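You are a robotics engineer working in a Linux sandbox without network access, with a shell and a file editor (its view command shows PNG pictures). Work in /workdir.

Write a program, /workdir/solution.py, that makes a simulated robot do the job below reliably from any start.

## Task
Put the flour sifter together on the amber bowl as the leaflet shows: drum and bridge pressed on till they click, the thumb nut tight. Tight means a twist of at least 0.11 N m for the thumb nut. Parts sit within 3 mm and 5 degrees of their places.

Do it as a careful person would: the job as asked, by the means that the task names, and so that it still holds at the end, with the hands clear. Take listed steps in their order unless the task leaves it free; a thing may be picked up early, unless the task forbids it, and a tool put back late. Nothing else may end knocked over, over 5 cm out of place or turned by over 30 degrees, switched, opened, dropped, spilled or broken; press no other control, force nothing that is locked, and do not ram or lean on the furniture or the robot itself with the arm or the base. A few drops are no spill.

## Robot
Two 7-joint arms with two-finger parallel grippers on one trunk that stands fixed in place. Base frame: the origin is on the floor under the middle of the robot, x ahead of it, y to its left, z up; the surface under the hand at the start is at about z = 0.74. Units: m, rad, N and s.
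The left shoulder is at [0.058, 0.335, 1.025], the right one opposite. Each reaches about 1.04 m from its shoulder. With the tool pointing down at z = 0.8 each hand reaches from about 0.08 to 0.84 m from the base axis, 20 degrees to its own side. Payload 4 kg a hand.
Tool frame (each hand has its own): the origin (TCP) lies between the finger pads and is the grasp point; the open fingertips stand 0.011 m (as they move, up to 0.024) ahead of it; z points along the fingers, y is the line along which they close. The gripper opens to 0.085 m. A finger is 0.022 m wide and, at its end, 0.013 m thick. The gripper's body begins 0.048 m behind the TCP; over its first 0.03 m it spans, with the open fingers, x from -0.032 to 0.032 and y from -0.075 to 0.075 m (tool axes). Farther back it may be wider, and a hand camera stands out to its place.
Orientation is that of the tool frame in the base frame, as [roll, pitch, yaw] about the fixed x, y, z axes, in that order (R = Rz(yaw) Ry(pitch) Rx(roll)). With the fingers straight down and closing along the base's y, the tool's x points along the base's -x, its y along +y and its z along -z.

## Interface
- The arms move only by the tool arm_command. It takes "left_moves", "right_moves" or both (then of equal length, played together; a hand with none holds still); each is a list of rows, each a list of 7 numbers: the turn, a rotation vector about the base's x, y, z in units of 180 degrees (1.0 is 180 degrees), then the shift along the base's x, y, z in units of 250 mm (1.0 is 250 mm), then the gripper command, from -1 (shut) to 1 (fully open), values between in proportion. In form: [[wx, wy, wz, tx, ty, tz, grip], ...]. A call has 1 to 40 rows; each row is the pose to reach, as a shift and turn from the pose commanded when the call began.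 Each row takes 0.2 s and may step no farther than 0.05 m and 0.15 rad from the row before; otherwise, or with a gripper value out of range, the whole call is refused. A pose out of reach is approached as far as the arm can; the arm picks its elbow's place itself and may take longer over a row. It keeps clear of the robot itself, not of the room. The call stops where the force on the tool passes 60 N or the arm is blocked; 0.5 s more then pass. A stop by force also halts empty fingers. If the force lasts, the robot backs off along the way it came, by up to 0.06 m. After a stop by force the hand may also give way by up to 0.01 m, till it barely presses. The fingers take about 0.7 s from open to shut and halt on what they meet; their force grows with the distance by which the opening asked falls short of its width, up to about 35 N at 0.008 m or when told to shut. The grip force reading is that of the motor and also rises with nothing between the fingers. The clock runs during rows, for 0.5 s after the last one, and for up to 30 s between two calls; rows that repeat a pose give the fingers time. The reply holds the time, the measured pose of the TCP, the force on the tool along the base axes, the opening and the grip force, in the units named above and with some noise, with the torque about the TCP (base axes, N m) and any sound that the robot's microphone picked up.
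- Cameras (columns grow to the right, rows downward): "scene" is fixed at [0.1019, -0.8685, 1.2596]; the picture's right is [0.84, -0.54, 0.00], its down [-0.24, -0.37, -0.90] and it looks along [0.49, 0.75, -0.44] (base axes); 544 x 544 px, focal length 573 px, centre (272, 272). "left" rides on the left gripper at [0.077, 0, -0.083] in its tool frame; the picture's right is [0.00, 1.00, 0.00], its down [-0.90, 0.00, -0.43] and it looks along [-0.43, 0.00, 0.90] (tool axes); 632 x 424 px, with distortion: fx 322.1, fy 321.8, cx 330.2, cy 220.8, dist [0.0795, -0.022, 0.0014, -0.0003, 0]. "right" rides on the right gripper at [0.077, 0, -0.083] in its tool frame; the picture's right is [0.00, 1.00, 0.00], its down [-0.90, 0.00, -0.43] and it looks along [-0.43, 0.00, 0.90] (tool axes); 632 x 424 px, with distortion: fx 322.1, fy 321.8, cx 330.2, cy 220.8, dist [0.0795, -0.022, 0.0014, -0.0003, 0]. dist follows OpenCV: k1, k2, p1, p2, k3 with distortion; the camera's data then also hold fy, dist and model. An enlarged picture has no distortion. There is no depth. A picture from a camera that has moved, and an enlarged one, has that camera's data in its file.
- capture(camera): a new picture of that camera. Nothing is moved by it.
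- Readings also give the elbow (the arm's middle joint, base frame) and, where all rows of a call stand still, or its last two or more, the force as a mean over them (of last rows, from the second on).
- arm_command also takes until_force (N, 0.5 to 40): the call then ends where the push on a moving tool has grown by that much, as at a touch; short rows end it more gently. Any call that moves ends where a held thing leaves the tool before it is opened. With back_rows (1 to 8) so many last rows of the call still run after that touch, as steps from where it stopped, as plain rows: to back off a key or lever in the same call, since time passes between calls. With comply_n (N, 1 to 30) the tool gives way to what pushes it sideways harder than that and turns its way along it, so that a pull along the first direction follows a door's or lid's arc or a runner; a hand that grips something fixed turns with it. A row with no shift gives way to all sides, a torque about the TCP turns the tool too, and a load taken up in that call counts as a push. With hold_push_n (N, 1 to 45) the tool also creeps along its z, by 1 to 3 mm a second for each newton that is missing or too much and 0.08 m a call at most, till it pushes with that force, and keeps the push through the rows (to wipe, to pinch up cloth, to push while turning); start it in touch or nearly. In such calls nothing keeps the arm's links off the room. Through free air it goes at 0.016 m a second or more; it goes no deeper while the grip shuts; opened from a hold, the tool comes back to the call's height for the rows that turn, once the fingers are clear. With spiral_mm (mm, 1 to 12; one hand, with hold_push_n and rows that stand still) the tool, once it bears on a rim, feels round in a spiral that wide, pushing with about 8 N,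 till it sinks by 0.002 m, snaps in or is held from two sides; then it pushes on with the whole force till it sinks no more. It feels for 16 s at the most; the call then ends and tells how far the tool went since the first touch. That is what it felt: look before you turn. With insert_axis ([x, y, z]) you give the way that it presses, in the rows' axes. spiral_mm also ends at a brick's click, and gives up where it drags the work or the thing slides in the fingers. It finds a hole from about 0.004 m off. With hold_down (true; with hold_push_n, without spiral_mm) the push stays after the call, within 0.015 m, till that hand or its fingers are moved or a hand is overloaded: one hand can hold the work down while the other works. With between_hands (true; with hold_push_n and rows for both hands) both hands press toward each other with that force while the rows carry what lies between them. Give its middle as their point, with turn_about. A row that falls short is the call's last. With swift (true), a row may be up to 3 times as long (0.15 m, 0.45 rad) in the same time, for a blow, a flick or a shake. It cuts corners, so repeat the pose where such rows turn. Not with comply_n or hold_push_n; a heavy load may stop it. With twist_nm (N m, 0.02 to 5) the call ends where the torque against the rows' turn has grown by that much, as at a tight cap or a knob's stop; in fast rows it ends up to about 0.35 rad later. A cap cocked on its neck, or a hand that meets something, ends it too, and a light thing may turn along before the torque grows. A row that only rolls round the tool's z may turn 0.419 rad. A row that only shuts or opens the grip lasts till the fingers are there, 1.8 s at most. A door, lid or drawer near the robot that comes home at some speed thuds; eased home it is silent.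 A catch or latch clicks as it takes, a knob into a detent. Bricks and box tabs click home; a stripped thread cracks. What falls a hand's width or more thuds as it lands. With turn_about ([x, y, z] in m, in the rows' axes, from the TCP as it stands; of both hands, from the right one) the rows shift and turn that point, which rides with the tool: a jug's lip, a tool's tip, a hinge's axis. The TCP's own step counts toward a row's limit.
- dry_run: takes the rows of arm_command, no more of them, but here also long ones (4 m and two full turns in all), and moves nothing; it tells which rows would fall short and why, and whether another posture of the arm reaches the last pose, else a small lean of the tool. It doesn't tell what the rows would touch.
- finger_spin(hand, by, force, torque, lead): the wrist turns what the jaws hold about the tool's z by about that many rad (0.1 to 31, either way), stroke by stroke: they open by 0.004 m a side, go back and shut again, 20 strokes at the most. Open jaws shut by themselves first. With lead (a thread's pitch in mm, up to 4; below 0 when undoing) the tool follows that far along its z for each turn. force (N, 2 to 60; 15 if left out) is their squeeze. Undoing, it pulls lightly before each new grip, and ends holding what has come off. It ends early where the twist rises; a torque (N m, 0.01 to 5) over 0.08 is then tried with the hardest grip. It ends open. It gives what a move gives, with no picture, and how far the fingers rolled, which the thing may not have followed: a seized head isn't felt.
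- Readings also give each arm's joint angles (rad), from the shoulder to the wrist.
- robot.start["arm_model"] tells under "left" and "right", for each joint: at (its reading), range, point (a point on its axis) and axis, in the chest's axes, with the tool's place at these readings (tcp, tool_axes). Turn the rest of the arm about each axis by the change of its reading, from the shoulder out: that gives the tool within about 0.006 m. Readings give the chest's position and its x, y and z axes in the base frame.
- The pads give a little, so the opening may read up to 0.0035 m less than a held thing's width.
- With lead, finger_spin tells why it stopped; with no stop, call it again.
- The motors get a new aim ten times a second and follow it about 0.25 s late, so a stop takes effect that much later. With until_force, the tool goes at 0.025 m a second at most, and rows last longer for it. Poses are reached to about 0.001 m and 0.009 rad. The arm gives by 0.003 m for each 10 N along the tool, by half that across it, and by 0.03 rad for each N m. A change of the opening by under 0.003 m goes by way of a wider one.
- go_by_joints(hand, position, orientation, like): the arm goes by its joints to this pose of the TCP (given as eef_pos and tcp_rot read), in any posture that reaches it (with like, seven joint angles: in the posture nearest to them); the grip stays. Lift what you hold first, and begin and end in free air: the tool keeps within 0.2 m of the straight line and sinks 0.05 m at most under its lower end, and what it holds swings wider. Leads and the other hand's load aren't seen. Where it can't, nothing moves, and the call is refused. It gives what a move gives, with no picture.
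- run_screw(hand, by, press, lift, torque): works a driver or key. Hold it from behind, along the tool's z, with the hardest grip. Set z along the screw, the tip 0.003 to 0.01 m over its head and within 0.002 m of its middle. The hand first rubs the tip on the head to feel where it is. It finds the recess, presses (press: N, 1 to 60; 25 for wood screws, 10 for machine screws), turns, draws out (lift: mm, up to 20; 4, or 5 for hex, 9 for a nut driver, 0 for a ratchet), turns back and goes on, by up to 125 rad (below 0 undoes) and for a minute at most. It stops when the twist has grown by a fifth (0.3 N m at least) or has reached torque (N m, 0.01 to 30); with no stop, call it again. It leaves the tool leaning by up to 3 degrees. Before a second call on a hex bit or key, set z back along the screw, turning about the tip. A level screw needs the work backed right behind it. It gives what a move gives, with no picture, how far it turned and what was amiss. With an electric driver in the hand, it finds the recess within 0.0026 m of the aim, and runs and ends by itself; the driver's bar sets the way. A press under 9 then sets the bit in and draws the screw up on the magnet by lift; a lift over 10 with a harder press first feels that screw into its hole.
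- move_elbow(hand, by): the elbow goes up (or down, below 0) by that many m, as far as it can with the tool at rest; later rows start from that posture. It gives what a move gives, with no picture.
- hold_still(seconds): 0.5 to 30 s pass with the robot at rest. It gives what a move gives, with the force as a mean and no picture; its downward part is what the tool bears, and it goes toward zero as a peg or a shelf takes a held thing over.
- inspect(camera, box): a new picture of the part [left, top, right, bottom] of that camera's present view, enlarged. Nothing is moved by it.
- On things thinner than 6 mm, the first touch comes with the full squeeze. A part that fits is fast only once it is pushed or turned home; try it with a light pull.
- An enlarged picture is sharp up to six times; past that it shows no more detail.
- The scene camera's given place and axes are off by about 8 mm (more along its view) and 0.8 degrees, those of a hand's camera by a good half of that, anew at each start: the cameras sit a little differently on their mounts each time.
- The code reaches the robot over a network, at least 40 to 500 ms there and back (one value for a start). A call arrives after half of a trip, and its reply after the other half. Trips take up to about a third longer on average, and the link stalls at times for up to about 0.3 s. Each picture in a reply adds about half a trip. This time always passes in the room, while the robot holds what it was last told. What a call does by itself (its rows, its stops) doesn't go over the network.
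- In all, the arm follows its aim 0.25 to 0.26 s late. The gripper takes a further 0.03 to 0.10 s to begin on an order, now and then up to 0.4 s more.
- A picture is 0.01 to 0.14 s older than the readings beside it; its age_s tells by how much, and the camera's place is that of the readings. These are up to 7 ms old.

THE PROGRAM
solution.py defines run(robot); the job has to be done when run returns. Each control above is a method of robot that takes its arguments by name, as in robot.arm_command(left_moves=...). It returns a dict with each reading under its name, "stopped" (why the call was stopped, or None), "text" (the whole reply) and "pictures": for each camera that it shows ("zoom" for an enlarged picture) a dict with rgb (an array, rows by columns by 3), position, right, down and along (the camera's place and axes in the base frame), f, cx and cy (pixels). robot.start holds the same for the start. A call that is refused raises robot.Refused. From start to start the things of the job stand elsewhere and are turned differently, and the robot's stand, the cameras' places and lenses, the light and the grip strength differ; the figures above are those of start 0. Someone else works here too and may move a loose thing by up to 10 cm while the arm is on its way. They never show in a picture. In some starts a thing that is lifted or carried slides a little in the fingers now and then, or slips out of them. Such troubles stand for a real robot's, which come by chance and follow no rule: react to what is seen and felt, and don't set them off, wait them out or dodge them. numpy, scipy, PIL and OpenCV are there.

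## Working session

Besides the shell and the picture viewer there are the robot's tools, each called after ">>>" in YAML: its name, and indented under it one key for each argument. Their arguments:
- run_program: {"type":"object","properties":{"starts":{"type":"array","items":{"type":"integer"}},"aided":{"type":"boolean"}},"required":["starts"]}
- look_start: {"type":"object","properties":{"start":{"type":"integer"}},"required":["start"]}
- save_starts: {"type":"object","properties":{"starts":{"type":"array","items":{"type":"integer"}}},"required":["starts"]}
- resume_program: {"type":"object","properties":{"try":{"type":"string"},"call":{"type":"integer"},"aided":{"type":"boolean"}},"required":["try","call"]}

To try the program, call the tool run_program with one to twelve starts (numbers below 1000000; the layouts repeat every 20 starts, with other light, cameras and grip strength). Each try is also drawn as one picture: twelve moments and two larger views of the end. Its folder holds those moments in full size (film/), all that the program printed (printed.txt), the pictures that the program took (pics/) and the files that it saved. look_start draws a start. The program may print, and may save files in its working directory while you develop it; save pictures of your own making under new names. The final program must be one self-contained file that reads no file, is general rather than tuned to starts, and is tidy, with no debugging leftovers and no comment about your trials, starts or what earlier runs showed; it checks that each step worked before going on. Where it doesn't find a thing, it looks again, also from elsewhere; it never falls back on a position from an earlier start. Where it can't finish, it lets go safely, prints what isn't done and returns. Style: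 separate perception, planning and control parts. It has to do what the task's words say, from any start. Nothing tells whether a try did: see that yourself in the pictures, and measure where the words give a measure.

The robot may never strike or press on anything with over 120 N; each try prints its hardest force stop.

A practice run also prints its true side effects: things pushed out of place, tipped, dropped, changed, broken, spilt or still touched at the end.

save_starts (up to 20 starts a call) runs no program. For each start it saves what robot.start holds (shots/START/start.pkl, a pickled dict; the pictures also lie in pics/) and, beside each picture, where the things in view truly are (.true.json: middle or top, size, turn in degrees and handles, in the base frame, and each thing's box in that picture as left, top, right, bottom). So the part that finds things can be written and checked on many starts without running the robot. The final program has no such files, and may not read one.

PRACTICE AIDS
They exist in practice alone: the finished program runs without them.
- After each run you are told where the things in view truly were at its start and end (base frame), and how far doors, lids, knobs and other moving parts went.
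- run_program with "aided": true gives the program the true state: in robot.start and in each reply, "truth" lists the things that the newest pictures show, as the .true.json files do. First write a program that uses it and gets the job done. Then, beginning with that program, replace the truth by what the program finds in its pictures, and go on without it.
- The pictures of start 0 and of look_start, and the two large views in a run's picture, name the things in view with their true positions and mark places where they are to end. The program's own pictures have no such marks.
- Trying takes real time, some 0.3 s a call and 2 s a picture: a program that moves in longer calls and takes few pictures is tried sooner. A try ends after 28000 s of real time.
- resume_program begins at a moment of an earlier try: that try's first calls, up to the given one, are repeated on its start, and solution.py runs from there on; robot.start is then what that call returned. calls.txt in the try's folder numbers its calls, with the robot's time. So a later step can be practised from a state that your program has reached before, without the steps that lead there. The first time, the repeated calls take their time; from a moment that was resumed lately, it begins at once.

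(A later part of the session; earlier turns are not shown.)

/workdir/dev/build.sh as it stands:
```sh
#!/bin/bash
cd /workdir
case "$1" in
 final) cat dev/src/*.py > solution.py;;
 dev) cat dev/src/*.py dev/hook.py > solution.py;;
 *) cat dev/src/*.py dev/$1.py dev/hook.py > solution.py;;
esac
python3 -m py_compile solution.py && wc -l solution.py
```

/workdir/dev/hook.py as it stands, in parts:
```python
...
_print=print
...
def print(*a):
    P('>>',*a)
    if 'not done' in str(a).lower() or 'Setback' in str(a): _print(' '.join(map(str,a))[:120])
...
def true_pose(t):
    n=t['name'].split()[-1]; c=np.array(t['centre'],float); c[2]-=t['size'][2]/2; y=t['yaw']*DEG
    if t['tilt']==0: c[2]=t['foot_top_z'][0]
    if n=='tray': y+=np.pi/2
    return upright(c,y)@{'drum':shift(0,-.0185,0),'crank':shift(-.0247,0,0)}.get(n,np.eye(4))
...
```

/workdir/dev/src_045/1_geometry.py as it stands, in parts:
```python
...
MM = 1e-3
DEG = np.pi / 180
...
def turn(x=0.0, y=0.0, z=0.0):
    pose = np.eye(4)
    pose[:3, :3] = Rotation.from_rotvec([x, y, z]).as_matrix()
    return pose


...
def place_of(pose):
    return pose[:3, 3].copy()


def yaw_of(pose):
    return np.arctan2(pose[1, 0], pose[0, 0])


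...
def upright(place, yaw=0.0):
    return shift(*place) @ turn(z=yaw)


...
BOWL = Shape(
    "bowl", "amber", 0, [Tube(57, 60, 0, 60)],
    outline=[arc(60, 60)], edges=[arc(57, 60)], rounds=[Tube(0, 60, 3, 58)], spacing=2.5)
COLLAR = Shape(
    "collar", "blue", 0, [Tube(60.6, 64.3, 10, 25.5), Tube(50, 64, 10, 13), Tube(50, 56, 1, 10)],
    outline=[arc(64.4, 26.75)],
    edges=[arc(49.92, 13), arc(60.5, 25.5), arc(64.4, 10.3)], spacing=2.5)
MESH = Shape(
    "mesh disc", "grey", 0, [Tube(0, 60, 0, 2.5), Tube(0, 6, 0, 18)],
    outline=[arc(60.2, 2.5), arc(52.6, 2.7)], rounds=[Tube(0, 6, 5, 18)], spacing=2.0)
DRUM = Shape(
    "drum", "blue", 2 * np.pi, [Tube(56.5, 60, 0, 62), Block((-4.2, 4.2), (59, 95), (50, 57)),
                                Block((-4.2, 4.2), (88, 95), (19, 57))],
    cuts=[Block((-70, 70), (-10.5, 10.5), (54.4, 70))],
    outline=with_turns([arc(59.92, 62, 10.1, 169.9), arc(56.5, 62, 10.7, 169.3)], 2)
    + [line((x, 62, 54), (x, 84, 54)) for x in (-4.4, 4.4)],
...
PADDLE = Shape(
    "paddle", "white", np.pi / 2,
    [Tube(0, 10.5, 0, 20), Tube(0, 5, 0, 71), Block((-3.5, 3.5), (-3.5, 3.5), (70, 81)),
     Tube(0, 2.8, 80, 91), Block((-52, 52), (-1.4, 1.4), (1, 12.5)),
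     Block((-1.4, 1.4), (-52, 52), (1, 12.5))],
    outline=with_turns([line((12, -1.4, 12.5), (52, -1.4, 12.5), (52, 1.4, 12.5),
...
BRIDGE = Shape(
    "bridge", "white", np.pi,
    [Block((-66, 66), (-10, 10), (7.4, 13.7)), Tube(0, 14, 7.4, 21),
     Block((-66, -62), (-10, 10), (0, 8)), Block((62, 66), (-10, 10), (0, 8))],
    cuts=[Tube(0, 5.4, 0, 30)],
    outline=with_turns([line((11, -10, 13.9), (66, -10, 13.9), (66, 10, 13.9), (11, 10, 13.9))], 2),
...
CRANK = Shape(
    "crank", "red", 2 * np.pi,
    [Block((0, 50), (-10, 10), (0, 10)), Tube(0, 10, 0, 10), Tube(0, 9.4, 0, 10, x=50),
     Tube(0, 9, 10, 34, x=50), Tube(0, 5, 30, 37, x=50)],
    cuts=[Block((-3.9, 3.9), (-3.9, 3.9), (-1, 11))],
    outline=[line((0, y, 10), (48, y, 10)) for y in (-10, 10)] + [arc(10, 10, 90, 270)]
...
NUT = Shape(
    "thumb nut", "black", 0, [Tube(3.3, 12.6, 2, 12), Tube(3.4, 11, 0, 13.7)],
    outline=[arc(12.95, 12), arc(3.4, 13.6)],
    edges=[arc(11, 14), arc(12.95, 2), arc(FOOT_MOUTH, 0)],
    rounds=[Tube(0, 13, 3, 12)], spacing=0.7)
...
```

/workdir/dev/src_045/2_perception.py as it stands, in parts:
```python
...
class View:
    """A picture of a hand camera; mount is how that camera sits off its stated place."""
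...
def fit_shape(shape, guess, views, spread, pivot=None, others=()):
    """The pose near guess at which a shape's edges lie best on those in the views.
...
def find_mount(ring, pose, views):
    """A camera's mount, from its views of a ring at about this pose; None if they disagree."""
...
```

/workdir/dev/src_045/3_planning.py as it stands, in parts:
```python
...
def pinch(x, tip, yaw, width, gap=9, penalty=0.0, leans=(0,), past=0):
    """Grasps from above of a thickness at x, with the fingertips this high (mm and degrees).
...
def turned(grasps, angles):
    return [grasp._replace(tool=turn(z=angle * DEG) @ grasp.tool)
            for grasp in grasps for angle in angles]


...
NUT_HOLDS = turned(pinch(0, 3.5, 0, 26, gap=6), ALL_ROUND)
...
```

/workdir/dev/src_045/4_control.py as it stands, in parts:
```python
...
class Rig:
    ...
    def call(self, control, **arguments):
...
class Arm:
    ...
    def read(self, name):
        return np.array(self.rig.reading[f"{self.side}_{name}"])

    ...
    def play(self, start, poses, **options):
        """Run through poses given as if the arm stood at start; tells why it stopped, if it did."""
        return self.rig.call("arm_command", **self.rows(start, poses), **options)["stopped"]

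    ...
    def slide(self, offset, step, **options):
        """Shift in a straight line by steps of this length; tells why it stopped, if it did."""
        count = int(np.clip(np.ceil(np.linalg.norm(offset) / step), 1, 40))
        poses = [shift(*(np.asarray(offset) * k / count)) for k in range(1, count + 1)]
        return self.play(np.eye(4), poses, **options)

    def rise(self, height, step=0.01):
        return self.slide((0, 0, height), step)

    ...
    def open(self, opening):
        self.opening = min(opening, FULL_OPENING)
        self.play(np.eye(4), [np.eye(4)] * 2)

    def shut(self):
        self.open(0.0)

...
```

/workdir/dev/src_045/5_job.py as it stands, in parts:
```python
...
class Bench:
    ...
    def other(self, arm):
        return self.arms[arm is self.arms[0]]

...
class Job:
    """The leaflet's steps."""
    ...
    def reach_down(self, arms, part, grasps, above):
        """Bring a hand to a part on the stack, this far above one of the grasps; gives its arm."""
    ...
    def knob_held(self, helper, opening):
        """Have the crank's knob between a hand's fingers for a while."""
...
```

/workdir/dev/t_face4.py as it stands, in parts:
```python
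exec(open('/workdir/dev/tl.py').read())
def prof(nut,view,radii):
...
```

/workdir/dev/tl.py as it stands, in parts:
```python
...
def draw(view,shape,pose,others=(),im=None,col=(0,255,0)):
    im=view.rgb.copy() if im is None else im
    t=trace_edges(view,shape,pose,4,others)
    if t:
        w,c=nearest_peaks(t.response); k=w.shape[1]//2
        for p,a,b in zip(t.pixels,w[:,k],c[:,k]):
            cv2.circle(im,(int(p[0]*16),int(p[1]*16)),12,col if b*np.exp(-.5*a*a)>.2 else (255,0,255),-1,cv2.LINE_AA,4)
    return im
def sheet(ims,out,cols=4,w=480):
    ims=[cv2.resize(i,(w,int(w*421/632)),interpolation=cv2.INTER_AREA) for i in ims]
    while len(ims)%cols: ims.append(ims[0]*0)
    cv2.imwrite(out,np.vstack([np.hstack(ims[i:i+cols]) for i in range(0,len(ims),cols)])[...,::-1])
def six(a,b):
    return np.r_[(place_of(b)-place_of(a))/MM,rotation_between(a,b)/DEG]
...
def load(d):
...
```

```bash
cd /workdir; cat > dev/e18.py <<'E'

def run(robot):
    job = Job(robot); b = job.bench
    def look():
        job.rig.call('capture', camera='scene'); return _truth
    T = look()
    _print('tilts', {n[:6]: t['tilt'] for n, t in T.items() if 'tray' not in n and 'leaf' not in n})
    b.loose = {}
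    names = {BOWL: 'bowl', COLLAR: 'collar', MESH: 'mesh disc', DRUM: 'drum', PADDLE: 'paddle', BRIDGE: 'bridge', CRANK: 'crank', NUT: 'thumb nut'}
    b.stack = {s: true_pose(T[n]) for s, n in names.items()}
    xy = b.stack[BRIDGE][:2, 3]
    b.stack[CRANK] = upright((*xy, b.stack[BRIDGE][2, 3] + .0233), yaw_of(b.stack[CRANK]))
    b.stack[NUT] = upright((*T['thumb nut']['centre'][:2], b.stack[BRIDGE][2, 3] + .034))
    b.depth = [t for n, t in T.items() if 'tray' in n][0]['centre'][0]
    b.parked = set(b.arms)
    helper = job.helper(); arm = job.reach_down([b.other(helper)], NUT, NUT_HOLDS, 0)
    with job.knob_held(helper, 0.024):
        arm.shut(); arm.shut()
        job.rig.call('hold_still', seconds=2); zero = arm.read('torque')[2]; out = []
        for k in range(14):
            arm.play(np.eye(4), [turn(z=2.5 * DEG)] * 2)
            tz = [job.rig.call('hold_still', seconds=.5)[arm.side + '_torque'][2] - zero for _ in range(3)]
            T = look(); out.append(f"{-np.mean(tz):.2f}/{(T['thumb nut']['yaw'] - T['paddle']['yaw']) % 360:.0f}")
        _print('undo torque / nut-paddle yaw:', ' '.join(out))
        arm.open(0.04); arm.rise(0.05)
    arm = job.reach_down([arm], BRIDGE, turned(pinch(42, 7, 0, 20, gap=5), (0, 180)), 0)
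    arm.shut(); z0 = {n: t['centre'][2] for n, t in look().items()}
    arm.slide((0, 0, 0.02), 2 * MM); T = look()
    _print('lifted by the bridge, mm:', {n[:6]: round(1e3 * (t['centre'][2] - z0[n])) for n, t in T.items() if 'tray' not in n and 'leaf' not in n}, 'pops', -job.rig.latches)
E
dev/build.sh e18
```

```text
1888 solution.py
```

>>> resume_program:
  try: "046_start700"
  call: 370
  aided: true

```text
start 700: the program ran to its end; ended at 920 s after 96 calls; force stops 0; side effects: sf drum is still touched; picture: runs/047_start700/film.png
truly, at the start (base frame, m): amber bowl middle [0.548, -0.069, 0.77], turned -65.0 degrees; sifter collar middle [0.407, 0.228, 0.757], turned -94.0 degrees; mesh disc middle [0.572, 0.183, 0.754], turned -91.0 degrees; sifter paddle middle [0.588, -0.373, 0.79], turned 3.0 degrees; sifter crank middle [0.617, -0.516, 0.762], turned 179.0 degrees; sifter drum middle [0.441, -0.406, 0.775], turned -170.0 degrees; sifter bridge middle [0.542, 0.385, 0.755], turned 43.0 degrees; thumb nut middle [0.474, -0.235, 0.747], turned 153.0 degrees; mesh tray middle [0.494, 0.224, 0.746], turned -91.0 degrees; drum tray middle [0.51, -0.395, 0.746], turned -90.0 degrees; sifter leaflet middle [0.792, -0.09, 0.873], turned -90.0 degrees
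truly, at the end (base frame, m): amber bowl middle [0.546, -0.069, 0.77], turned -66.0 degrees; sifter collar middle [0.547, -0.069, 0.803], turned -96.0 degrees; mesh disc middle [0.546, -0.069, 0.813], turned -92.0 degrees; sifter paddle middle [0.546, -0.069, 0.853], turned 6.0 degrees; sifter crank middle [0.546, -0.042, 0.895], turned 92.0 degrees; sifter drum middle [0.546, -0.088, 0.837], turned 178.0 degrees; sifter bridge middle [0.547, -0.069, 0.865], turned -2.0 degrees; thumb nut middle [0.546, -0.068, 0.895], turned -165.0 degrees; sifter leaflet middle [0.792, -0.09, 0.873], turned -90.0 degrees; mesh tray middle [0.494, 0.224, 0.746], turned -91.0 degrees; drum tray middle [0.51, -0.395, 0.746], turned -90.0 degrees
tilts {'bowl': 0, 'collar': 0, 'mesh d': 0, 'paddle': 1, 'crank': 4, 'drum': 0, 'bridge': 0, 'thumb ': 1}
undo torque / nut-paddle yaw: -0.02/171 -0.02/173 -0.03/175 -0.00/178 0.03/181 0.08/181 0.15/181 0.17/181 0.16/181 0.19/181 0.17/181 0.12/181 0.12/181 0.07/181
CRASH Setback('the right hand met something on its way down')
```

```bash
cd /workdir; sed -i 's/pinch(42, 7, 0, 20, gap=5)/pinch(32, 8, 0, 20, gap=4)/; s|out.append(f"{-np.mean(tz):.2f}/.*$|out.append(f"{-np.mean(tz):.2f}")|; s|undo torque / nut-paddle yaw:|undo torque:|' dev/e18.py; dev/build.sh e18
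```

```text
1888 solution.py
```

>>> resume_program:
  try: "046_start704"
  call: 322
  aided: true

```text
start 704: the program ran to its end; ended at 823 s after 102 calls; force stops 0; side effects: sf bridge is still touched; picture: runs/048_start704/film.png
truly, at the start (base frame, m): amber bowl middle [0.41, 0.038, 0.77], turned -141.0 degrees; sifter collar middle [0.394, 0.273, 0.757], turned 9.0 degrees; mesh disc middle [0.572, 0.243, 0.754], turned 104.0 degrees; sifter paddle middle [0.572, -0.231, 0.79], turned -26.0 degrees; sifter crank middle [0.601, -0.452, 0.758], turned 149.0 degrees; sifter drum middle [0.415, -0.194, 0.775], turned -180.0 degrees; sifter bridge middle [0.437, 0.447, 0.757], turned 143.0 degrees; thumb nut middle [0.419, -0.302, 0.751], turned 17.0 degrees; mesh tray middle [0.494, 0.302, 0.746], turned -91.0 degrees; drum tray middle [0.493, -0.219, 0.746], turned -90.0 degrees; sifter leaflet middle [0.794, 0.009, 0.873], turned -90.0 degrees
truly, at the end (base frame, m): amber bowl middle [0.41, 0.038, 0.77], turned -141.0 degrees; sifter collar middle [0.41, 0.038, 0.825], turned 9.0 degrees; sifter crank middle [0.416, 0.012, 0.916], turned -78.0 degrees; sifter drum middle [0.41, 0.057, 0.859], turned 0.0 degrees; sifter bridge middle [0.41, 0.038, 0.887], turned -180.0 degrees; thumb nut middle [0.411, 0.037, 0.916], turned 63.0 degrees; drum tray middle [0.493, -0.219, 0.746], turned -90.0 degrees; mesh tray middle [0.494, 0.302, 0.746], turned -91.0 degrees; sifter leaflet middle [0.794, 0.009, 0.873], turned -90.0 degrees
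tilts {'bowl': 0, 'collar': 0, 'mesh d': 0, 'paddle': 1, 'crank': 4, 'drum': 0, 'bridge': 0, 'thumb ': 1}
undo torque: 0.02 0.01 0.02 0.02 0.03 0.07 0.08 0.14 0.17 0.22 0.20 0.15 0.14 0.10
lifted by the bridge, mm: {'bowl': 0, 'collar': 22, 'mesh d': 0, 'paddle': 21, 'crank': 21, 'drum': 22, 'bridge': 22, 'thumb ': 21} pops 0
```

>>> resume_program:
  try: "046_start707"
  call: 311
  aided: true

```text
start 707: the program ran to its end; ended at 935 s after 100 calls; force stops 0; side effects: sf bridge is still touched; picture: runs/049_start707/film.png
truly, at the start (base frame, m): amber bowl middle [0.512, 0.109, 0.77], turned -27.0 degrees; sifter collar middle [0.425, 0.422, 0.757], turned -9.0 degrees; mesh disc middle [0.573, 0.368, 0.754], turned -92.0 degrees; sifter paddle middle [0.6, -0.172, 0.79], turned -67.0 degrees; sifter crank middle [0.531, -0.334, 0.762], turned 162.0 degrees; sifter drum middle [0.42, -0.192, 0.775], turned 176.0 degrees; sifter bridge middle [0.446, 0.552, 0.757], turned -31.0 degrees; thumb nut middle [0.456, -0.026, 0.747], turned 94.0 degrees; mesh tray middle [0.496, 0.41, 0.746], turned -92.0 degrees; drum tray middle [0.496, -0.223, 0.746], turned -94.0 degrees
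truly, at the end (base frame, m): amber bowl middle [0.512, 0.11, 0.77], turned -28.0 degrees; sifter collar middle [0.512, 0.11, 0.823], turned -10.0 degrees; sifter crank middle [0.516, 0.084, 0.914], turned -84.0 degrees; sifter drum middle [0.513, 0.129, 0.857], turned -1.0 degrees; sifter bridge middle [0.512, 0.11, 0.885], turned 0.0 degrees; thumb nut middle [0.513, 0.109, 0.914], turned 122.0 degrees; sifter leaflet middle [0.796, 0.119, 0.873], turned -89.0 degrees; mesh tray middle [0.496, 0.41, 0.746], turned -92.0 degrees; drum tray middle [0.496, -0.223, 0.746], turned -94.0 degrees
tilts {'bowl': 0, 'collar': 0, 'mesh d': 0, 'paddle': 1, 'crank': 4, 'drum': 0, 'bridge': 0, 'thumb ': 1}
undo torque: -0.03 -0.02 -0.03 -0.02 0.01 0.05 0.11 0.13 0.16 0.16 0.16 0.15 0.11 0.10
lifted by the bridge, mm: {'bowl': 0, 'collar': 20, 'mesh d': 0, 'paddle': 0, 'crank': 19, 'drum': 20, 'bridge': 20, 'thumb ': 19} pops 0
```

```bash
cd /workdir; dev/build.sh final; cmp solution.py dev/final_046.py && echo same
```

```text
1758 solution.py
same
```

>>> run_program:
  starts: [710,711,712,713,714,715,716,717,718,719]

```text
start 710: the program ran to its end; ended at 754 s after 329 calls; force stops 0; side effects: none; picture: runs/050_start710/film.png
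truly, at the start (base frame, m): amber bowl middle [0.36, 0.087, 0.77], turned 59.0 degrees; sifter collar middle [0.28, 0.438, 0.757], turned -88.0 degrees; mesh disc middle [0.479, 0.422, 0.754], turned 134.0 degrees; sifter paddle middle [0.457, -0.183, 0.79], turned 87.0 degrees; sifter crank middle [0.346, -0.367, 0.758], turned 167.0 degrees; sifter drum middle [0.33, -0.159, 0.775], turned 179.0 degrees; sifter bridge middle [0.483, 0.215, 0.751], turned 176.0 degrees; thumb nut middle [0.501, -0.377, 0.747], turned -18.0 degrees; mesh tray middle [0.389, 0.419, 0.746], turned -91.0 degrees; drum tray middle [0.407, -0.187, 0.746], turned -91.0 degrees; sifter leaflet middle [0.695, 0.092, 0.873], turned -91.0 degrees
truly, at the end (base frame, m): amber bowl middle [0.36, 0.087, 0.77], turned 59.0 degrees; sifter collar middle [0.361, 0.087, 0.803], turned -90.0 degrees; mesh disc middle [0.362, 0.087, 0.813], turned 138.0 degrees; sifter paddle middle [0.361, 0.086, 0.853], turned 89.0 degrees; sifter crank middle [0.36, 0.059, 0.894], turned -91.0 degrees; sifter drum middle [0.362, 0.106, 0.837], turned -2.0 degrees; sifter bridge middle [0.361, 0.087, 0.865], turned 178.0 degrees; thumb nut middle [0.361, 0.086, 0.895], turned -16.0 degrees; mesh tray middle [0.389, 0.419, 0.746], turned -91.0 degrees
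Done: the sifter is together and its thumb nut is tight.

start 711: the program ran to its end; ended at 747 s after 321 calls; force stops 0; side effects: none; picture: runs/050_start711/film.png
truly, at the start (base frame, m): amber bowl middle [0.577, -0.086, 0.77], turned 143.0 degrees; sifter collar middle [0.439, 0.273, 0.757], turned 74.0 degrees; mesh disc middle [0.636, 0.182, 0.754], turned 95.0 degrees; sifter paddle middle [0.643, -0.337, 0.79], turned -89.0 degrees; sifter crank middle [0.621, -0.524, 0.762], turned 178.0 degrees; sifter drum middle [0.48, -0.415, 0.775], turned 8.0 degrees; sifter bridge middle [0.627, 0.344, 0.755], turned -17.0 degrees; thumb nut middle [0.625, -0.439, 0.751], turned -86.0 degrees; mesh tray middle [0.544, 0.24, 0.746], turned -91.0 degrees; drum tray middle [0.542, -0.395, 0.746], turned -92.0 degrees; sifter leaflet middle [0.836, -0.065, 0.873], turned -90.0 degrees
truly, at the end (base frame, m): amber bowl middle [0.576, -0.086, 0.77], turned 143.0 degrees; sifter collar middle [0.575, -0.086, 0.803], turned 74.0 degrees; mesh disc middle [0.575, -0.087, 0.813], turned 95.0 degrees; sifter paddle middle [0.575, -0.086, 0.853], turned -90.0 degrees; sifter crank middle [0.576, -0.059, 0.894], turned 90.0 degrees; sifter drum middle [0.575, -0.105, 0.837], turned 179.0 degrees; sifter bridge middle [0.575, -0.086, 0.865], turned -1.0 degrees; thumb nut middle [0.576, -0.085, 0.895], turned -80.0 degrees; drum tray middle [0.542, -0.395, 0.746], turned -92.0 degrees; mesh tray middle [0.544, 0.24, 0.746], turned -91.0 degrees
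Done: the sifter is together and its thumb nut is tight.

start 712: the program ran to its end; ended at 760 s after 336 calls; force stops 0; side effects: none; picture: runs/050_start712/film.png
truly, at the start (base frame, m): amber bowl middle [0.365, -0.001, 0.77], turned 96.0 degrees; sifter collar middle [0.56, 0.028, 0.753], turned -91.0 degrees; mesh disc middle [0.399, 0.192, 0.754], turned 57.0 degrees; sifter paddle middle [0.35, -0.142, 0.786], turned -99.0 degrees; sifter crank middle [0.522, -0.105, 0.758], turned 104.0 degrees; sifter drum middle [0.347, -0.319, 0.775], turned 104.0 degrees; sifter bridge middle [0.6, 0.242, 0.756], turned -175.0 degrees; thumb nut middle [0.602, -0.552, 0.747], turned 180.0 degrees; mesh tray middle [0.46, 0.265, 0.746], turned -90.0 degrees; sifter leaflet middle [0.742, -0.04, 0.873], turned -90.0 degrees; drum tray middle [0.46, -0.345, 0.746], turned -90.0 degrees
truly, at the end (base frame, m): amber bowl middle [0.365, -0.001, 0.77], turned 96.0 degrees; sifter collar middle [0.364, 0.0, 0.803], turned -91.0 degrees; mesh disc middle [0.364, -0.001, 0.813], turned 56.0 degrees; sifter paddle middle [0.364, 0.0, 0.853], turned -92.0 degrees; sifter crank middle [0.365, 0.026, 0.894], turned 90.0 degrees; sifter drum middle [0.363, -0.019, 0.837], turned 178.0 degrees; sifter bridge middle [0.364, 0.0, 0.865], turned 178.0 degrees; thumb nut middle [0.365, 0.0, 0.895], turned -114.0 degrees; drum tray middle [0.46, -0.345, 0.746], turned -90.0 degrees; mesh tray middle [0.46, 0.265, 0.746], turned -90.0 degrees
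Done: the sifter is together and its thumb nut is tight.

start 713: the program ran to its end; ended at 781 s after 310 calls; force stops 0; side effects: none; picture: runs/050_start713/film.png
truly, at the start (base frame, m): amber bowl middle [0.589, 0.014, 0.77], turned 98.0 degrees; sifter collar middle [0.413, 0.244, 0.757], turned -89.0 degrees; mesh disc middle [0.585, 0.228, 0.754], turned -15.0 degrees; sifter paddle middle [0.59, -0.365, 0.79], turned 29.0 degrees; sifter crank middle [0.4, -0.103, 0.758], turned -139.0 degrees; sifter drum middle [0.433, -0.242, 0.775], turned 174.0 degrees; sifter bridge middle [0.519, 0.494, 0.751], turned -13.0 degrees; thumb nut middle [0.632, -0.501, 0.747], turned 158.0 degrees; mesh tray middle [0.491, 0.285, 0.746], turned -89.0 degrees; drum tray middle [0.51, -0.295, 0.746], turned -90.0 degrees; sifter leaflet middle [0.792, 0.01, 0.873], turned -90.0 degrees
truly, at the end (base frame, m): amber bowl middle [0.588, 0.014, 0.77], turned 98.0 degrees; sifter collar middle [0.587, 0.015, 0.803], turned -89.0 degrees; mesh disc middle [0.587, 0.015, 0.813], turned -16.0 degrees; sifter paddle middle [0.587, 0.015, 0.853], turned 2.0 degrees; sifter crank middle [0.587, 0.042, 0.894], turned 92.0 degrees; sifter drum middle [0.587, -0.004, 0.837], turned -180.0 degrees; sifter bridge middle [0.587, 0.015, 0.865], turned 1.0 degrees; thumb nut middle [0.588, 0.016, 0.895], turned 162.0 degrees; mesh tray middle [0.491, 0.285, 0.746], turned -89.0 degrees; drum tray middle [0.51, -0.295, 0.746], turned -90.0 degrees
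Done: the sifter is together and its thumb nut is tight.

start 714: the program ran to its end; ended at 754 s after 316 calls; force stops 0; side effects: none; picture: runs/050_start714/film.png
truly, at the start (base frame, m): amber bowl middle [0.454, 0.078, 0.77], turned -15.0 degrees; sifter collar middle [0.409, 0.368, 0.757], turned -6.0 degrees; mesh disc middle [0.598, 0.353, 0.754], turned -173.0 degrees; sifter paddle middle [0.579, -0.101, 0.79], turned 19.0 degrees; sifter crank middle [0.539, -0.274, 0.762], turned -25.0 degrees; sifter drum middle [0.418, -0.151, 0.775], turned 179.0 degrees; sifter bridge middle [0.525, 0.232, 0.751], turned 8.0 degrees; thumb nut middle [0.548, -0.369, 0.747], turned -151.0 degrees; drum tray middle [0.496, -0.179, 0.746], turned -91.0 degrees; mesh tray middle [0.497, 0.416, 0.746], turned -91.0 degrees; sifter leaflet middle [0.794, 0.117, 0.873], turned -91.0 degrees
truly, at the end (base frame, m): amber bowl middle [0.454, 0.078, 0.77], turned -15.0 degrees; sifter collar middle [0.455, 0.078, 0.803], turned -4.0 degrees; mesh disc middle [0.456, 0.079, 0.813], turned -169.0 degrees; sifter paddle middle [0.455, 0.078, 0.853], turned 2.0 degrees; sifter crank middle [0.456, 0.051, 0.894], turned -87.0 degrees; sifter drum middle [0.455, 0.097, 0.837], turned 2.0 degrees; sifter bridge middle [0.455, 0.078, 0.865], turned 2.0 degrees; thumb nut middle [0.455, 0.077, 0.895], turned -143.0 degrees; mesh tray middle [0.497, 0.416, 0.746], turned -91.0 degrees
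Done: the sifter is together and its thumb nut is tight.

start 715: the program ran to its end; ended at 793 s after 359 calls; force stops 0; side effects: none; picture: runs/050_start715/film.png
truly, at the start (base frame, m): amber bowl middle [0.515, 0.142, 0.77], turned 62.0 degrees; sifter collar middle [0.331, 0.347, 0.757], turned 122.0 degrees; mesh disc middle [0.532, 0.314, 0.754], turned 84.0 degrees; sifter paddle middle [0.551, -0.254, 0.79], turned -163.0 degrees; sifter crank middle [0.436, -0.409, 0.758], turned 5.0 degrees; sifter drum middle [0.373, -0.197, 0.775], turned -179.0 degrees; sifter bridge middle [0.485, 0.512, 0.756], turned -27.0 degrees; thumb nut middle [0.533, 0.023, 0.747], turned 19.0 degrees; mesh tray middle [0.442, 0.39, 0.746], turned -90.0 degrees; drum tray middle [0.451, -0.221, 0.746], turned -89.0 degrees; sifter leaflet middle [0.742, 0.06, 0.873], turned -90.0 degrees
truly, at the end (base frame, m): amber bowl middle [0.516, 0.143, 0.77], turned 61.0 degrees; sifter collar middle [0.517, 0.143, 0.803], turned 123.0 degrees; mesh disc middle [0.518, 0.143, 0.813], turned 86.0 degrees; sifter paddle middle [0.517, 0.142, 0.853], turned -178.0 degrees; sifter crank middle [0.518, 0.116, 0.894], turned -87.0 degrees; sifter drum middle [0.516, 0.162, 0.837], turned 3.0 degrees; sifter bridge middle [0.517, 0.143, 0.865], turned 3.0 degrees; thumb nut middle [0.517, 0.142, 0.895], turned 20.0 degrees; mesh tray middle [0.442, 0.39, 0.746], turned -90.0 degrees; drum tray middle [0.451, -0.221, 0.746], turned -89.0 degrees
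Done: the sifter is together and its thumb nut is tight.

start 716: the program ran to its end; ended at 783 s after 358 calls; force stops 0; side effects: none; picture: runs/050_start716/film.png
truly, at the start (base frame, m): amber bowl middle [0.637, 0.034, 0.77], turned 37.0 degrees; sifter collar middle [0.505, 0.29, 0.757], turned -59.0 degrees; mesh disc middle [0.697, 0.335, 0.754], turned -179.0 degrees; sifter paddle middle [0.723, -0.283, 0.79], turned -72.0 degrees; sifter crank middle [0.652, -0.386, 0.762], turned -23.0 degrees; sifter drum middle [0.529, -0.251, 0.775], turned -89.0 degrees; sifter bridge middle [0.584, 0.488, 0.755], turned -131.0 degrees; thumb nut middle [0.69, -0.174, 0.751], turned -110.0 degrees; mesh tray middle [0.61, 0.315, 0.746], turned -90.0 degrees; drum tray middle [0.607, -0.296, 0.746], turned -90.0 degrees
truly, at the end (base frame, m): amber bowl middle [0.637, 0.035, 0.77], turned 37.0 degrees; sifter collar middle [0.638, 0.035, 0.803], turned -61.0 degrees; mesh disc middle [0.639, 0.036, 0.813], turned -176.0 degrees; sifter paddle middle [0.638, 0.035, 0.853], turned -91.0 degrees; sifter crank middle [0.638, 0.008, 0.894], turned -90.0 degrees; sifter drum middle [0.638, 0.054, 0.837], turned 1.0 degrees; sifter bridge middle [0.638, 0.035, 0.865], turned -180.0 degrees; thumb nut middle [0.638, 0.034, 0.895], turned -106.0 degrees; mesh tray middle [0.61, 0.315, 0.746], turned -90.0 degrees; drum tray middle [0.607, -0.296, 0.746], turned -90.0 degrees
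Setback: the mesh disc is not where it was.
Done: the sifter is together and its thumb nut is tight.

start 717: the program ran to its end; ended at 776 s after 316 calls; force stops 0; side effects: none; picture: runs/050_start717/film.png
truly, at the start (base frame, m): amber bowl middle [0.369, -0.079, 0.77], turned 120.0 degrees; sifter collar middle [0.369, 0.138, 0.757], turned -10.0 degrees; mesh disc middle [0.536, -0.05, 0.75], turned 79.0 degrees; sifter paddle middle [0.535, -0.323, 0.79], turned -42.0 degrees; sifter crank middle [0.522, -0.443, 0.762], turned -21.0 degrees; sifter drum middle [0.358, -0.35, 0.775], turned 78.0 degrees; sifter bridge middle [0.522, 0.35, 0.757], turned 62.0 degrees; thumb nut middle [0.403, -0.466, 0.751], turned 59.0 degrees; mesh tray middle [0.456, 0.214, 0.746], turned -88.0 degrees; drum tray middle [0.453, -0.378, 0.746], turned -87.0 degrees; sifter leaflet middle [0.742, -0.09, 0.873], turned -90.0 degrees
truly, at the end (base frame, m): amber bowl middle [0.367, -0.079, 0.77], turned 118.0 degrees; sifter collar middle [0.366, -0.078, 0.803], turned -11.0 degrees; mesh disc middle [0.366, -0.079, 0.813], turned 80.0 degrees; sifter paddle middle [0.366, -0.078, 0.853], turned -1.0 degrees; sifter crank middle [0.367, -0.051, 0.894], turned 90.0 degrees; sifter drum middle [0.366, -0.097, 0.837], turned 180.0 degrees; sifter bridge middle [0.366, -0.078, 0.865], turned 0.0 degrees; thumb nut middle [0.366, -0.077, 0.895], turned 58.0 degrees; drum tray middle [0.453, -0.378, 0.746], turned -87.0 degrees; mesh tray middle [0.456, 0.214, 0.746], turned -88.0 degrees
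Done: the sifter is together and its thumb nut is tight.

start 718: the program ran to its end; ended at 776 s after 323 calls; force stops 0; side effects: none; picture: runs/050_start718/film.png
truly, at the start (base frame, m): amber bowl middle [0.524, 0.038, 0.77], turned -70.0 degrees; sifter collar middle [0.417, 0.243, 0.757], turned -89.0 degrees; mesh disc middle [0.573, 0.245, 0.754], turned -89.0 degrees; sifter paddle middle [0.616, -0.195, 0.79], turned 89.0 degrees; sifter crank middle [0.63, -0.341, 0.762], turned -161.0 degrees; sifter drum middle [0.425, -0.214, 0.775], turned 180.0 degrees; sifter bridge middle [0.512, 0.401, 0.757], turned 67.0 degrees; thumb nut middle [0.463, -0.346, 0.751], turned -154.0 degrees; mesh tray middle [0.494, 0.284, 0.746], turned -89.0 degrees; drum tray middle [0.503, -0.24, 0.746], turned -90.0 degrees; sifter leaflet middle [0.792, 0.064, 0.873], turned -88.0 degrees
truly, at the end (base frame, m): amber bowl middle [0.526, 0.038, 0.77], turned -72.0 degrees; sifter collar middle [0.526, 0.037, 0.803], turned -90.0 degrees; mesh disc middle [0.526, 0.037, 0.813], turned -88.0 degrees; sifter paddle middle [0.526, 0.037, 0.853], turned 88.0 degrees; sifter crank middle [0.526, 0.01, 0.894], turned -90.0 degrees; sifter drum middle [0.526, 0.056, 0.837], turned 0.0 degrees; sifter bridge middle [0.526, 0.037, 0.865], turned 0.0 degrees; thumb nut middle [0.526, 0.036, 0.895], turned -155.0 degrees; mesh tray middle [0.494, 0.284, 0.746], turned -89.0 degrees; drum tray middle [0.503, -0.24, 0.746], turned -90.0 degrees
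Done: the sifter is together and its thumb nut is tight.

start 719: the program ran to its end; ended at 822 s after 326 calls; force stops 0; side effects: none; picture: runs/050_start719/film.png
truly, at the start (base frame, m): amber bowl middle [0.455, -0.108, 0.77], turned 89.0 degrees; sifter collar middle [0.443, 0.194, 0.757], turned 30.0 degrees; mesh disc middle [0.631, 0.194, 0.754], turned -88.0 degrees; sifter paddle middle [0.631, -0.372, 0.79], turned -18.0 degrees; sifter crank middle [0.702, -0.185, 0.758], turned 79.0 degrees; sifter drum middle [0.466, -0.409, 0.775], turned -20.0 degrees; sifter bridge middle [0.62, 0.309, 0.755], turned 161.0 degrees; thumb nut middle [0.548, -0.597, 0.747], turned 30.0 degrees; mesh tray middle [0.551, 0.232, 0.746], turned -88.0 degrees; drum tray middle [0.56, -0.395, 0.746], turned -90.0 degrees
truly, at the end (base frame, m): amber bowl middle [0.454, -0.108, 0.77], turned 89.0 degrees; sifter collar middle [0.453, -0.107, 0.803], turned 30.0 degrees; mesh disc middle [0.454, -0.108, 0.813], turned -87.0 degrees; sifter paddle middle [0.454, -0.107, 0.853], turned 1.0 degrees; sifter crank middle [0.453, -0.08, 0.894], turned 91.0 degrees; sifter drum middle [0.454, -0.126, 0.837], turned -179.0 degrees; sifter bridge middle [0.453, -0.107, 0.865], turned -179.0 degrees; thumb nut middle [0.454, -0.106, 0.895], turned 31.0 degrees; drum tray middle [0.56, -0.395, 0.746], turned -90.0 degrees
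Done: the sifter is together and its thumb nut is tight.
```

```bash
cd /workdir; python3 - <<'E'
import cv2,glob,numpy as np,json
num=lambda p:int(p.split('/')[-1].split('_')[0])
ims=[]
for d in sorted(glob.glob('/workdir/runs/050_*')):
    ps=sorted(glob.glob(d+'/pics/*zoom*.png'),key=num)
    im=cv2.resize(cv2.imread(ps[-1]),(380,253)); cv2.putText(im,d[-3:],(4,18),0,.7,(0,255,255),2); ims.append(im)
cv2.imwrite('/workdir/pics/m.png',np.vstack([np.hstack(ims[i:i+5]) for i in (0,5)]))
# the picture just before the second survey
ims=[]
for s in (700,701,702,703,709,716):
    d=glob.glob(f'/workdir/runs/0*_start{s}')[0]; d=[x for x in glob.glob(f'/workdir/runs/0*_start{s}') if '046' in x or '050' in x][0]
    calls=[l.split()[3] for l in open(d+'/calls.txt')]
    pics=[c for c in calls if c in('inspect','capture')]
    zs=sorted(glob.glob(d+'/pics/*zoom*.png'),key=num)
    caps=[i for i,c in enumerate(pics) if c=='capture']
    last=caps[-8]; k=pics[:last].count('inspect')
    print(s,len(zs),pics.count('inspect'),len(caps),k)
    im=cv2.resize(cv2.imread(zs[k-1]),(316,211)); cv2.putText(im,str(s),(4,18),0,.7,(0,255,255),2); ims.append(im)
cv2.imwrite('/workdir/pics/m2.png',np.hstack(ims))
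E
```

```text
700 67 67 16 49
701 62 62 20 28
702 72 72 20 42
703 62 62 20 16
709 62 62 20 46
716 62 62 20 22
```

View /workdir/pics/m.png

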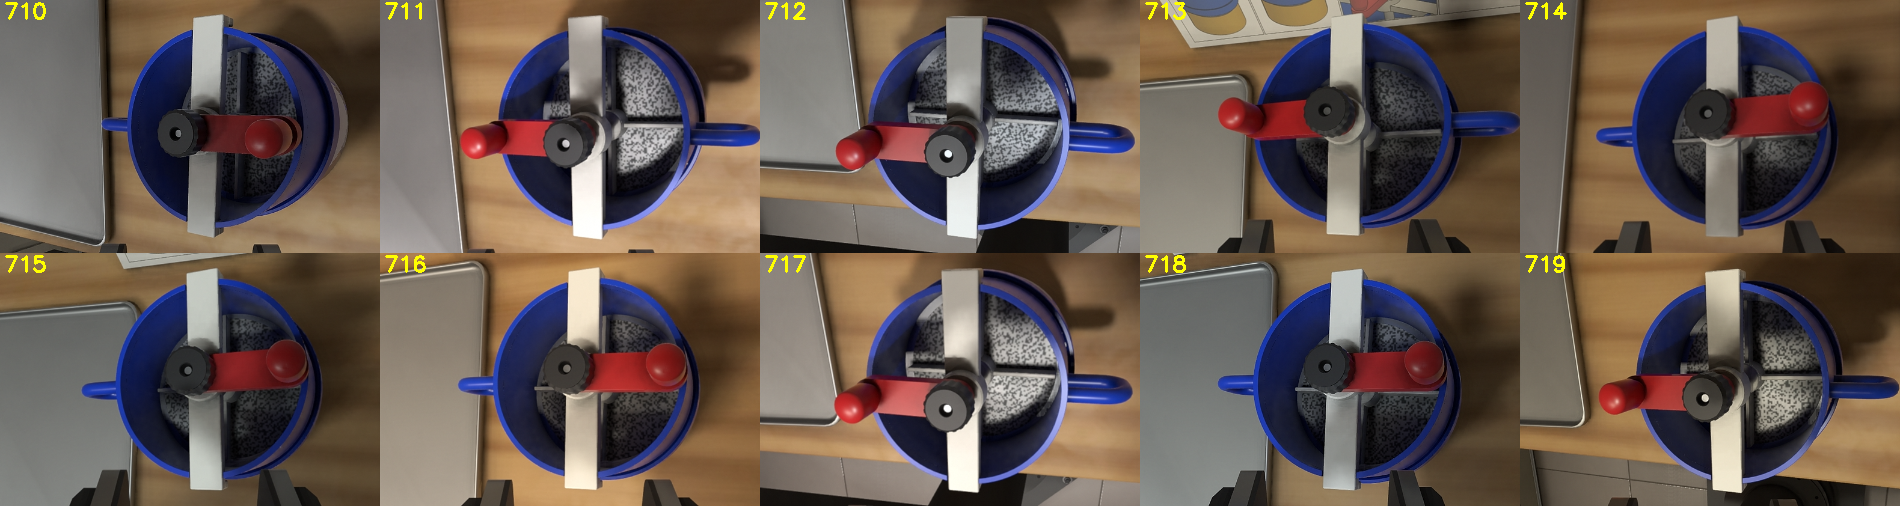

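View /workdir/pics/m2.png

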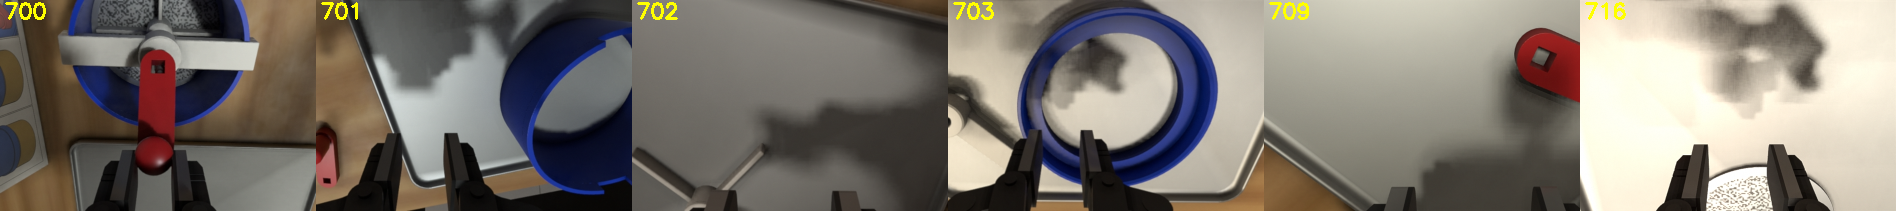

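```bash
cd /workdir; python3 - <<'E'
import cv2,glob,numpy as np,json
num=lambda p:int(p.split('/')[-1].split('_')[0])
zs=sorted(glob.glob('/workdir/runs/046_start700/pics/*zoom*.png'),key=num)
print([num(z) for z in zs[40:58]])
ims=[]
for k in (43,44,47,48,54,55):
    im=cv2.resize(cv2.imread(zs[k]),(632,421)); cv2.putText(im,f'{k} {num(zs[k])}',(4,18),0,.7,(0,255,255),2); ims.append(im)
cv2.imwrite('/workdir/pics/m.png',np.vstack([np.hstack(ims[i:i+3]) for i in (0,3)]))
print(open(zs[48].replace('png','json')).read()[:700])
E
```

```text
[233, 237, 240, 253, 256, 262, 265, 271, 273, 308, 311, 316, 320, 324, 326, 337, 340, 345]
{"position": [0.5487, -0.0969, 1.0561], "right": [-0.9999, -0.0156, 0.0011], "down": [-0.0137, 0.905, 0.425], "along": [-0.0076, 0.425, -0.9052], "f": 561.8, "cx": 324.3, "cy": 235.9, "age_s": 0.048}
```

View /workdir/pics/m.png

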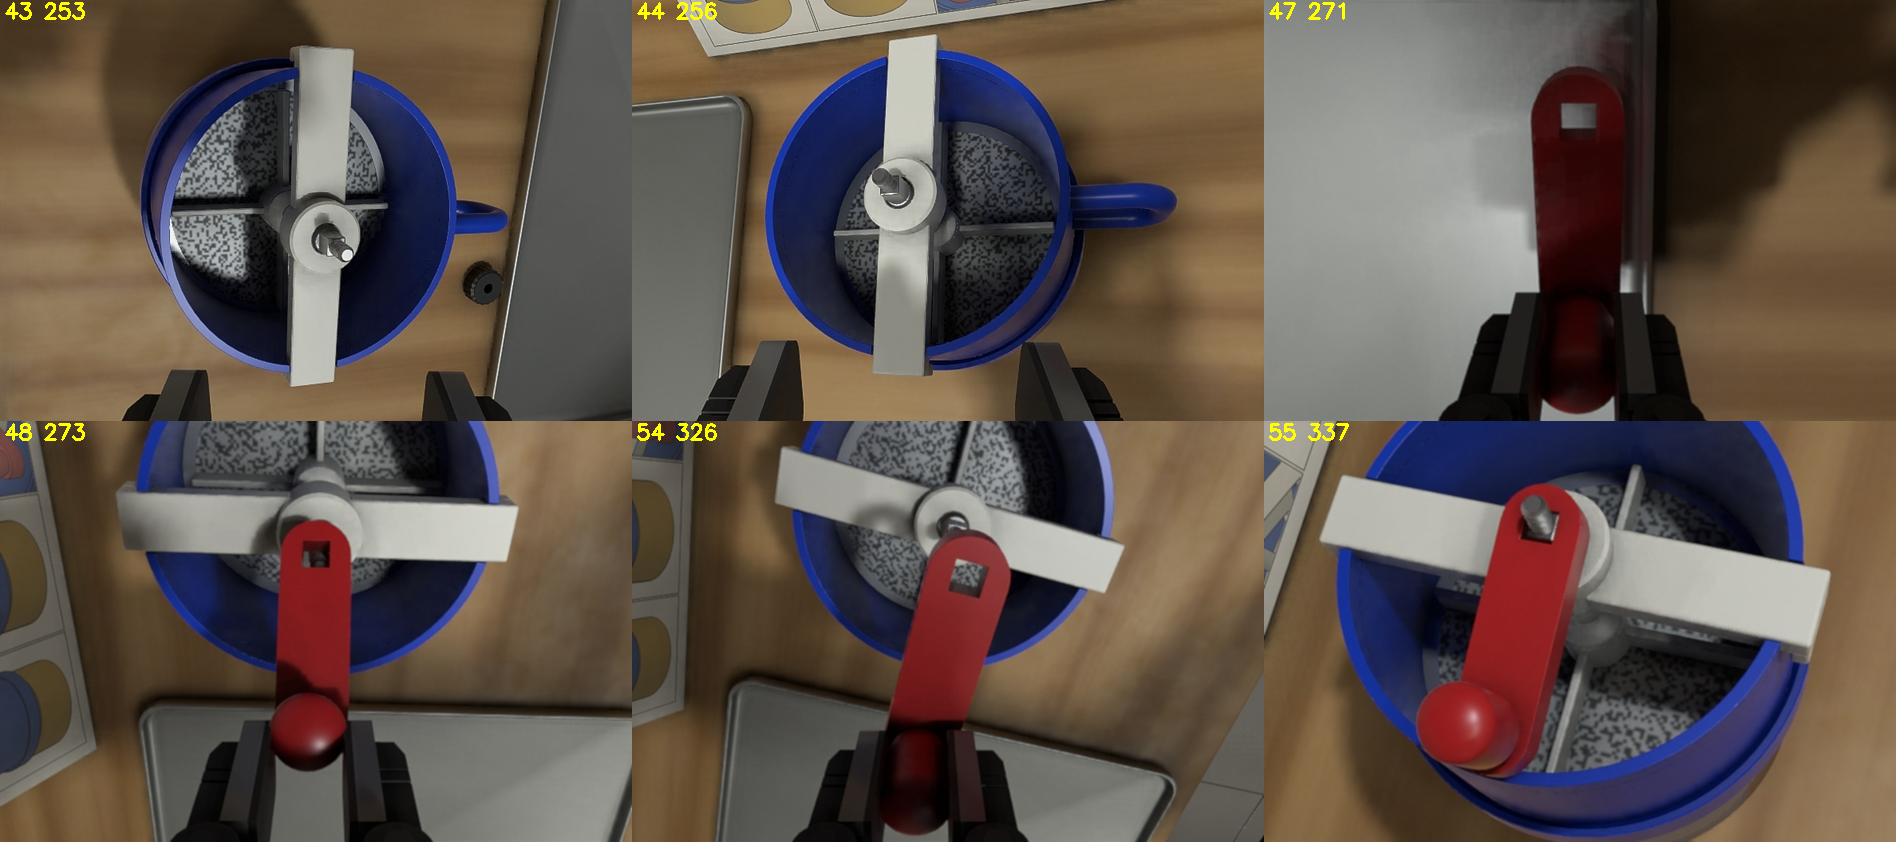

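```bash
cd /workdir; dev/build.sh dev
```

```text
1859 solution.py
```

>>> run_program:
  starts: [700]
  aided: true

```text
start 700: the program ran to its end; ended at 781 s after 337 calls; force stops 0; side effects: none; picture: runs/051_start700/film.png
truly, at the start (base frame, m): amber bowl middle [0.548, -0.069, 0.77], turned -65.0 degrees; sifter collar middle [0.407, 0.228, 0.757], turned -94.0 degrees; mesh disc middle [0.572, 0.183, 0.754], turned -91.0 degrees; sifter paddle middle [0.588, -0.373, 0.79], turned 3.0 degrees; sifter crank middle [0.617, -0.516, 0.762], turned 179.0 degrees; sifter drum middle [0.441, -0.406, 0.775], turned -170.0 degrees; sifter bridge middle [0.542, 0.385, 0.755], turned 43.0 degrees; thumb nut middle [0.474, -0.235, 0.747], turned 153.0 degrees; mesh tray middle [0.494, 0.224, 0.746], turned -91.0 degrees; drum tray middle [0.51, -0.395, 0.746], turned -90.0 degrees; sifter leaflet middle [0.792, -0.09, 0.873], turned -90.0 degrees
truly, at the end (base frame, m): amber bowl middle [0.546, -0.071, 0.77], turned -66.0 degrees; sifter collar middle [0.545, -0.071, 0.803], turned -100.0 degrees; mesh disc middle [0.546, -0.071, 0.813], turned -100.0 degrees; sifter paddle middle [0.546, -0.07, 0.853], turned -1.0 degrees; sifter crank middle [0.546, -0.044, 0.894], turned 89.0 degrees; sifter drum middle [0.545, -0.09, 0.837], turned 178.0 degrees; sifter bridge middle [0.545, -0.071, 0.865], turned -2.0 degrees; thumb nut middle [0.546, -0.07, 0.895], turned 152.0 degrees; drum tray middle [0.51, -0.395, 0.746], turned -90.0 degrees; mesh tray middle [0.494, 0.224, 0.746], turned -91.0 degrees
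Setback: the mesh disc is not where it was.
```

```bash
cd /workdir; dev/build.sh final; cat > dev/t_700.py <<'E'
exec(open('/workdir/dev/tl.py').read())
import json
num=lambda p:int(p.split('/')[-1].split('_')[0])
zs=sorted(glob.glob('/workdir/runs/046_start700/pics/*zoom*.png'),key=num)
def view(k,mount=np.eye(4),w=.085):
    p=json.load(open(zs[k].replace('png','json'))); p['rgb']=cv2.imread(zs[k])[...,::-1].copy(); return View(p,mount,w)
drum=true_pose(dict(name='drum',centre=[.441,-.406,.775],size=[0,0,.062],yaw=-170,tilt=0,foot_top_z=[.744]))
R=find_mount(DRUM,drum,[view(k) for k in range(7,14)])
L=find_mount(COLLAR,upright((.407,.228,.744)),[view(k) for k in range(7)])
print(six(np.eye(4),R),six(np.eye(4),L))
g=upright((.547,-.068,.854),-3*DEG)
f=fit_shape(BRIDGE,g,[view(43,L),view(44,L)],(2.5,2.5,2,2,3,3)); print('check',place_of(f.pose)*1e3,yaw_of(f.pose)/DEG,f[1:])
base=upright(place_of(f.pose),yaw_of(f.pose))
ims=[]
for k in (48,54):
  v=view(k,R,.02)
  for sp in ((3,3,.6,0,0,3),(3,3,3,0,0,3),(4,4,4,3,3,3)):
    f=fit_shape(BRIDGE,base,[v],sp); print(k,sp,six(base,f.pose),f[1:]); ims.append(draw(v,BRIDGE,f.pose))
sheet(ims,'/workdir/pics/m.png',3,632)
E
python3 dev/t_700.py; sed -n '225,250p' runs/046_start700/calls.txt | tr '\n' ';'
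```

```text
1758 solution.py
[ 3.48  0.04 -8.55  0.06  0.04 -0.13] [-1.67  3.1   4.73  0.09 -0.15 -0.33]
check [547.78 -70.02 854.38] -0.4315732220420857 (np.float64(0.8841379310344828), np.float64(0.739991533544171))
48 (3, 3, 0.6, 0, 0, 3) [-4.18 -8.13 -0.05  0.    0.   -0.55] (np.float64(0.36857142857142855), np.float64(0.6339110662149386))
48 (3, 3, 3, 0, 0, 3) [ 2.79 -7.88 -2.12  0.    0.   -0.53] (np.float64(0.41739130434782606), np.float64(0.5537182258578046))
48 (4, 4, 4, 3, 3, 3) [-1.32  9.06  6.09 -5.98 -1.22 -0.83] (np.float64(0.8421052631578947), np.float64(0.7494488015525974))
54 (3, 3, 0.6, 0, 0, 3) [ 0.13  1.1  -0.13  0.    0.   -1.04] (np.float64(0.7959183673469388), np.float64(0.7884048974043135))
54 (3, 3, 3, 0, 0, 3) [ 0.12  1.13 -0.37  0.    0.   -1.04] (np.float64(0.7959183673469388), np.float64(0.7897182180567507))
54 (4, 4, 4, 3, 3, 3) [ 0.08  1.71 -0.57  2.    0.36 -0.97] (np.float64(0.8421052631578947), np.float64(0.8341523547774617))
225 388.4 s dry_run;226 388.6 s dry_run;227 390.7 s arm_command;228 391.9 s arm_command;229 392.1 s inspect;230 394.1 s arm_command;231 398.5 s arm_command;232 398.7 s inspect;233 399.9 s arm_command;234 403.6 s arm_command;235 405.0 s arm_command;236 406.5 s arm_command;237 406.6 s inspect;238 413.4 s arm_command;239 413.6 s inspect;240 420.7 s arm_command;241 422.2 s arm_command;242 423.5 s arm_command;243 425.2 s arm_command;244 427.4 s arm_command;245 427.6 s dry_run;246 429.3 s arm_command;247 429.4 s capture;248 429.7 s dry_run;249 432.2 s arm_command;250 432.3 s capture;
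```

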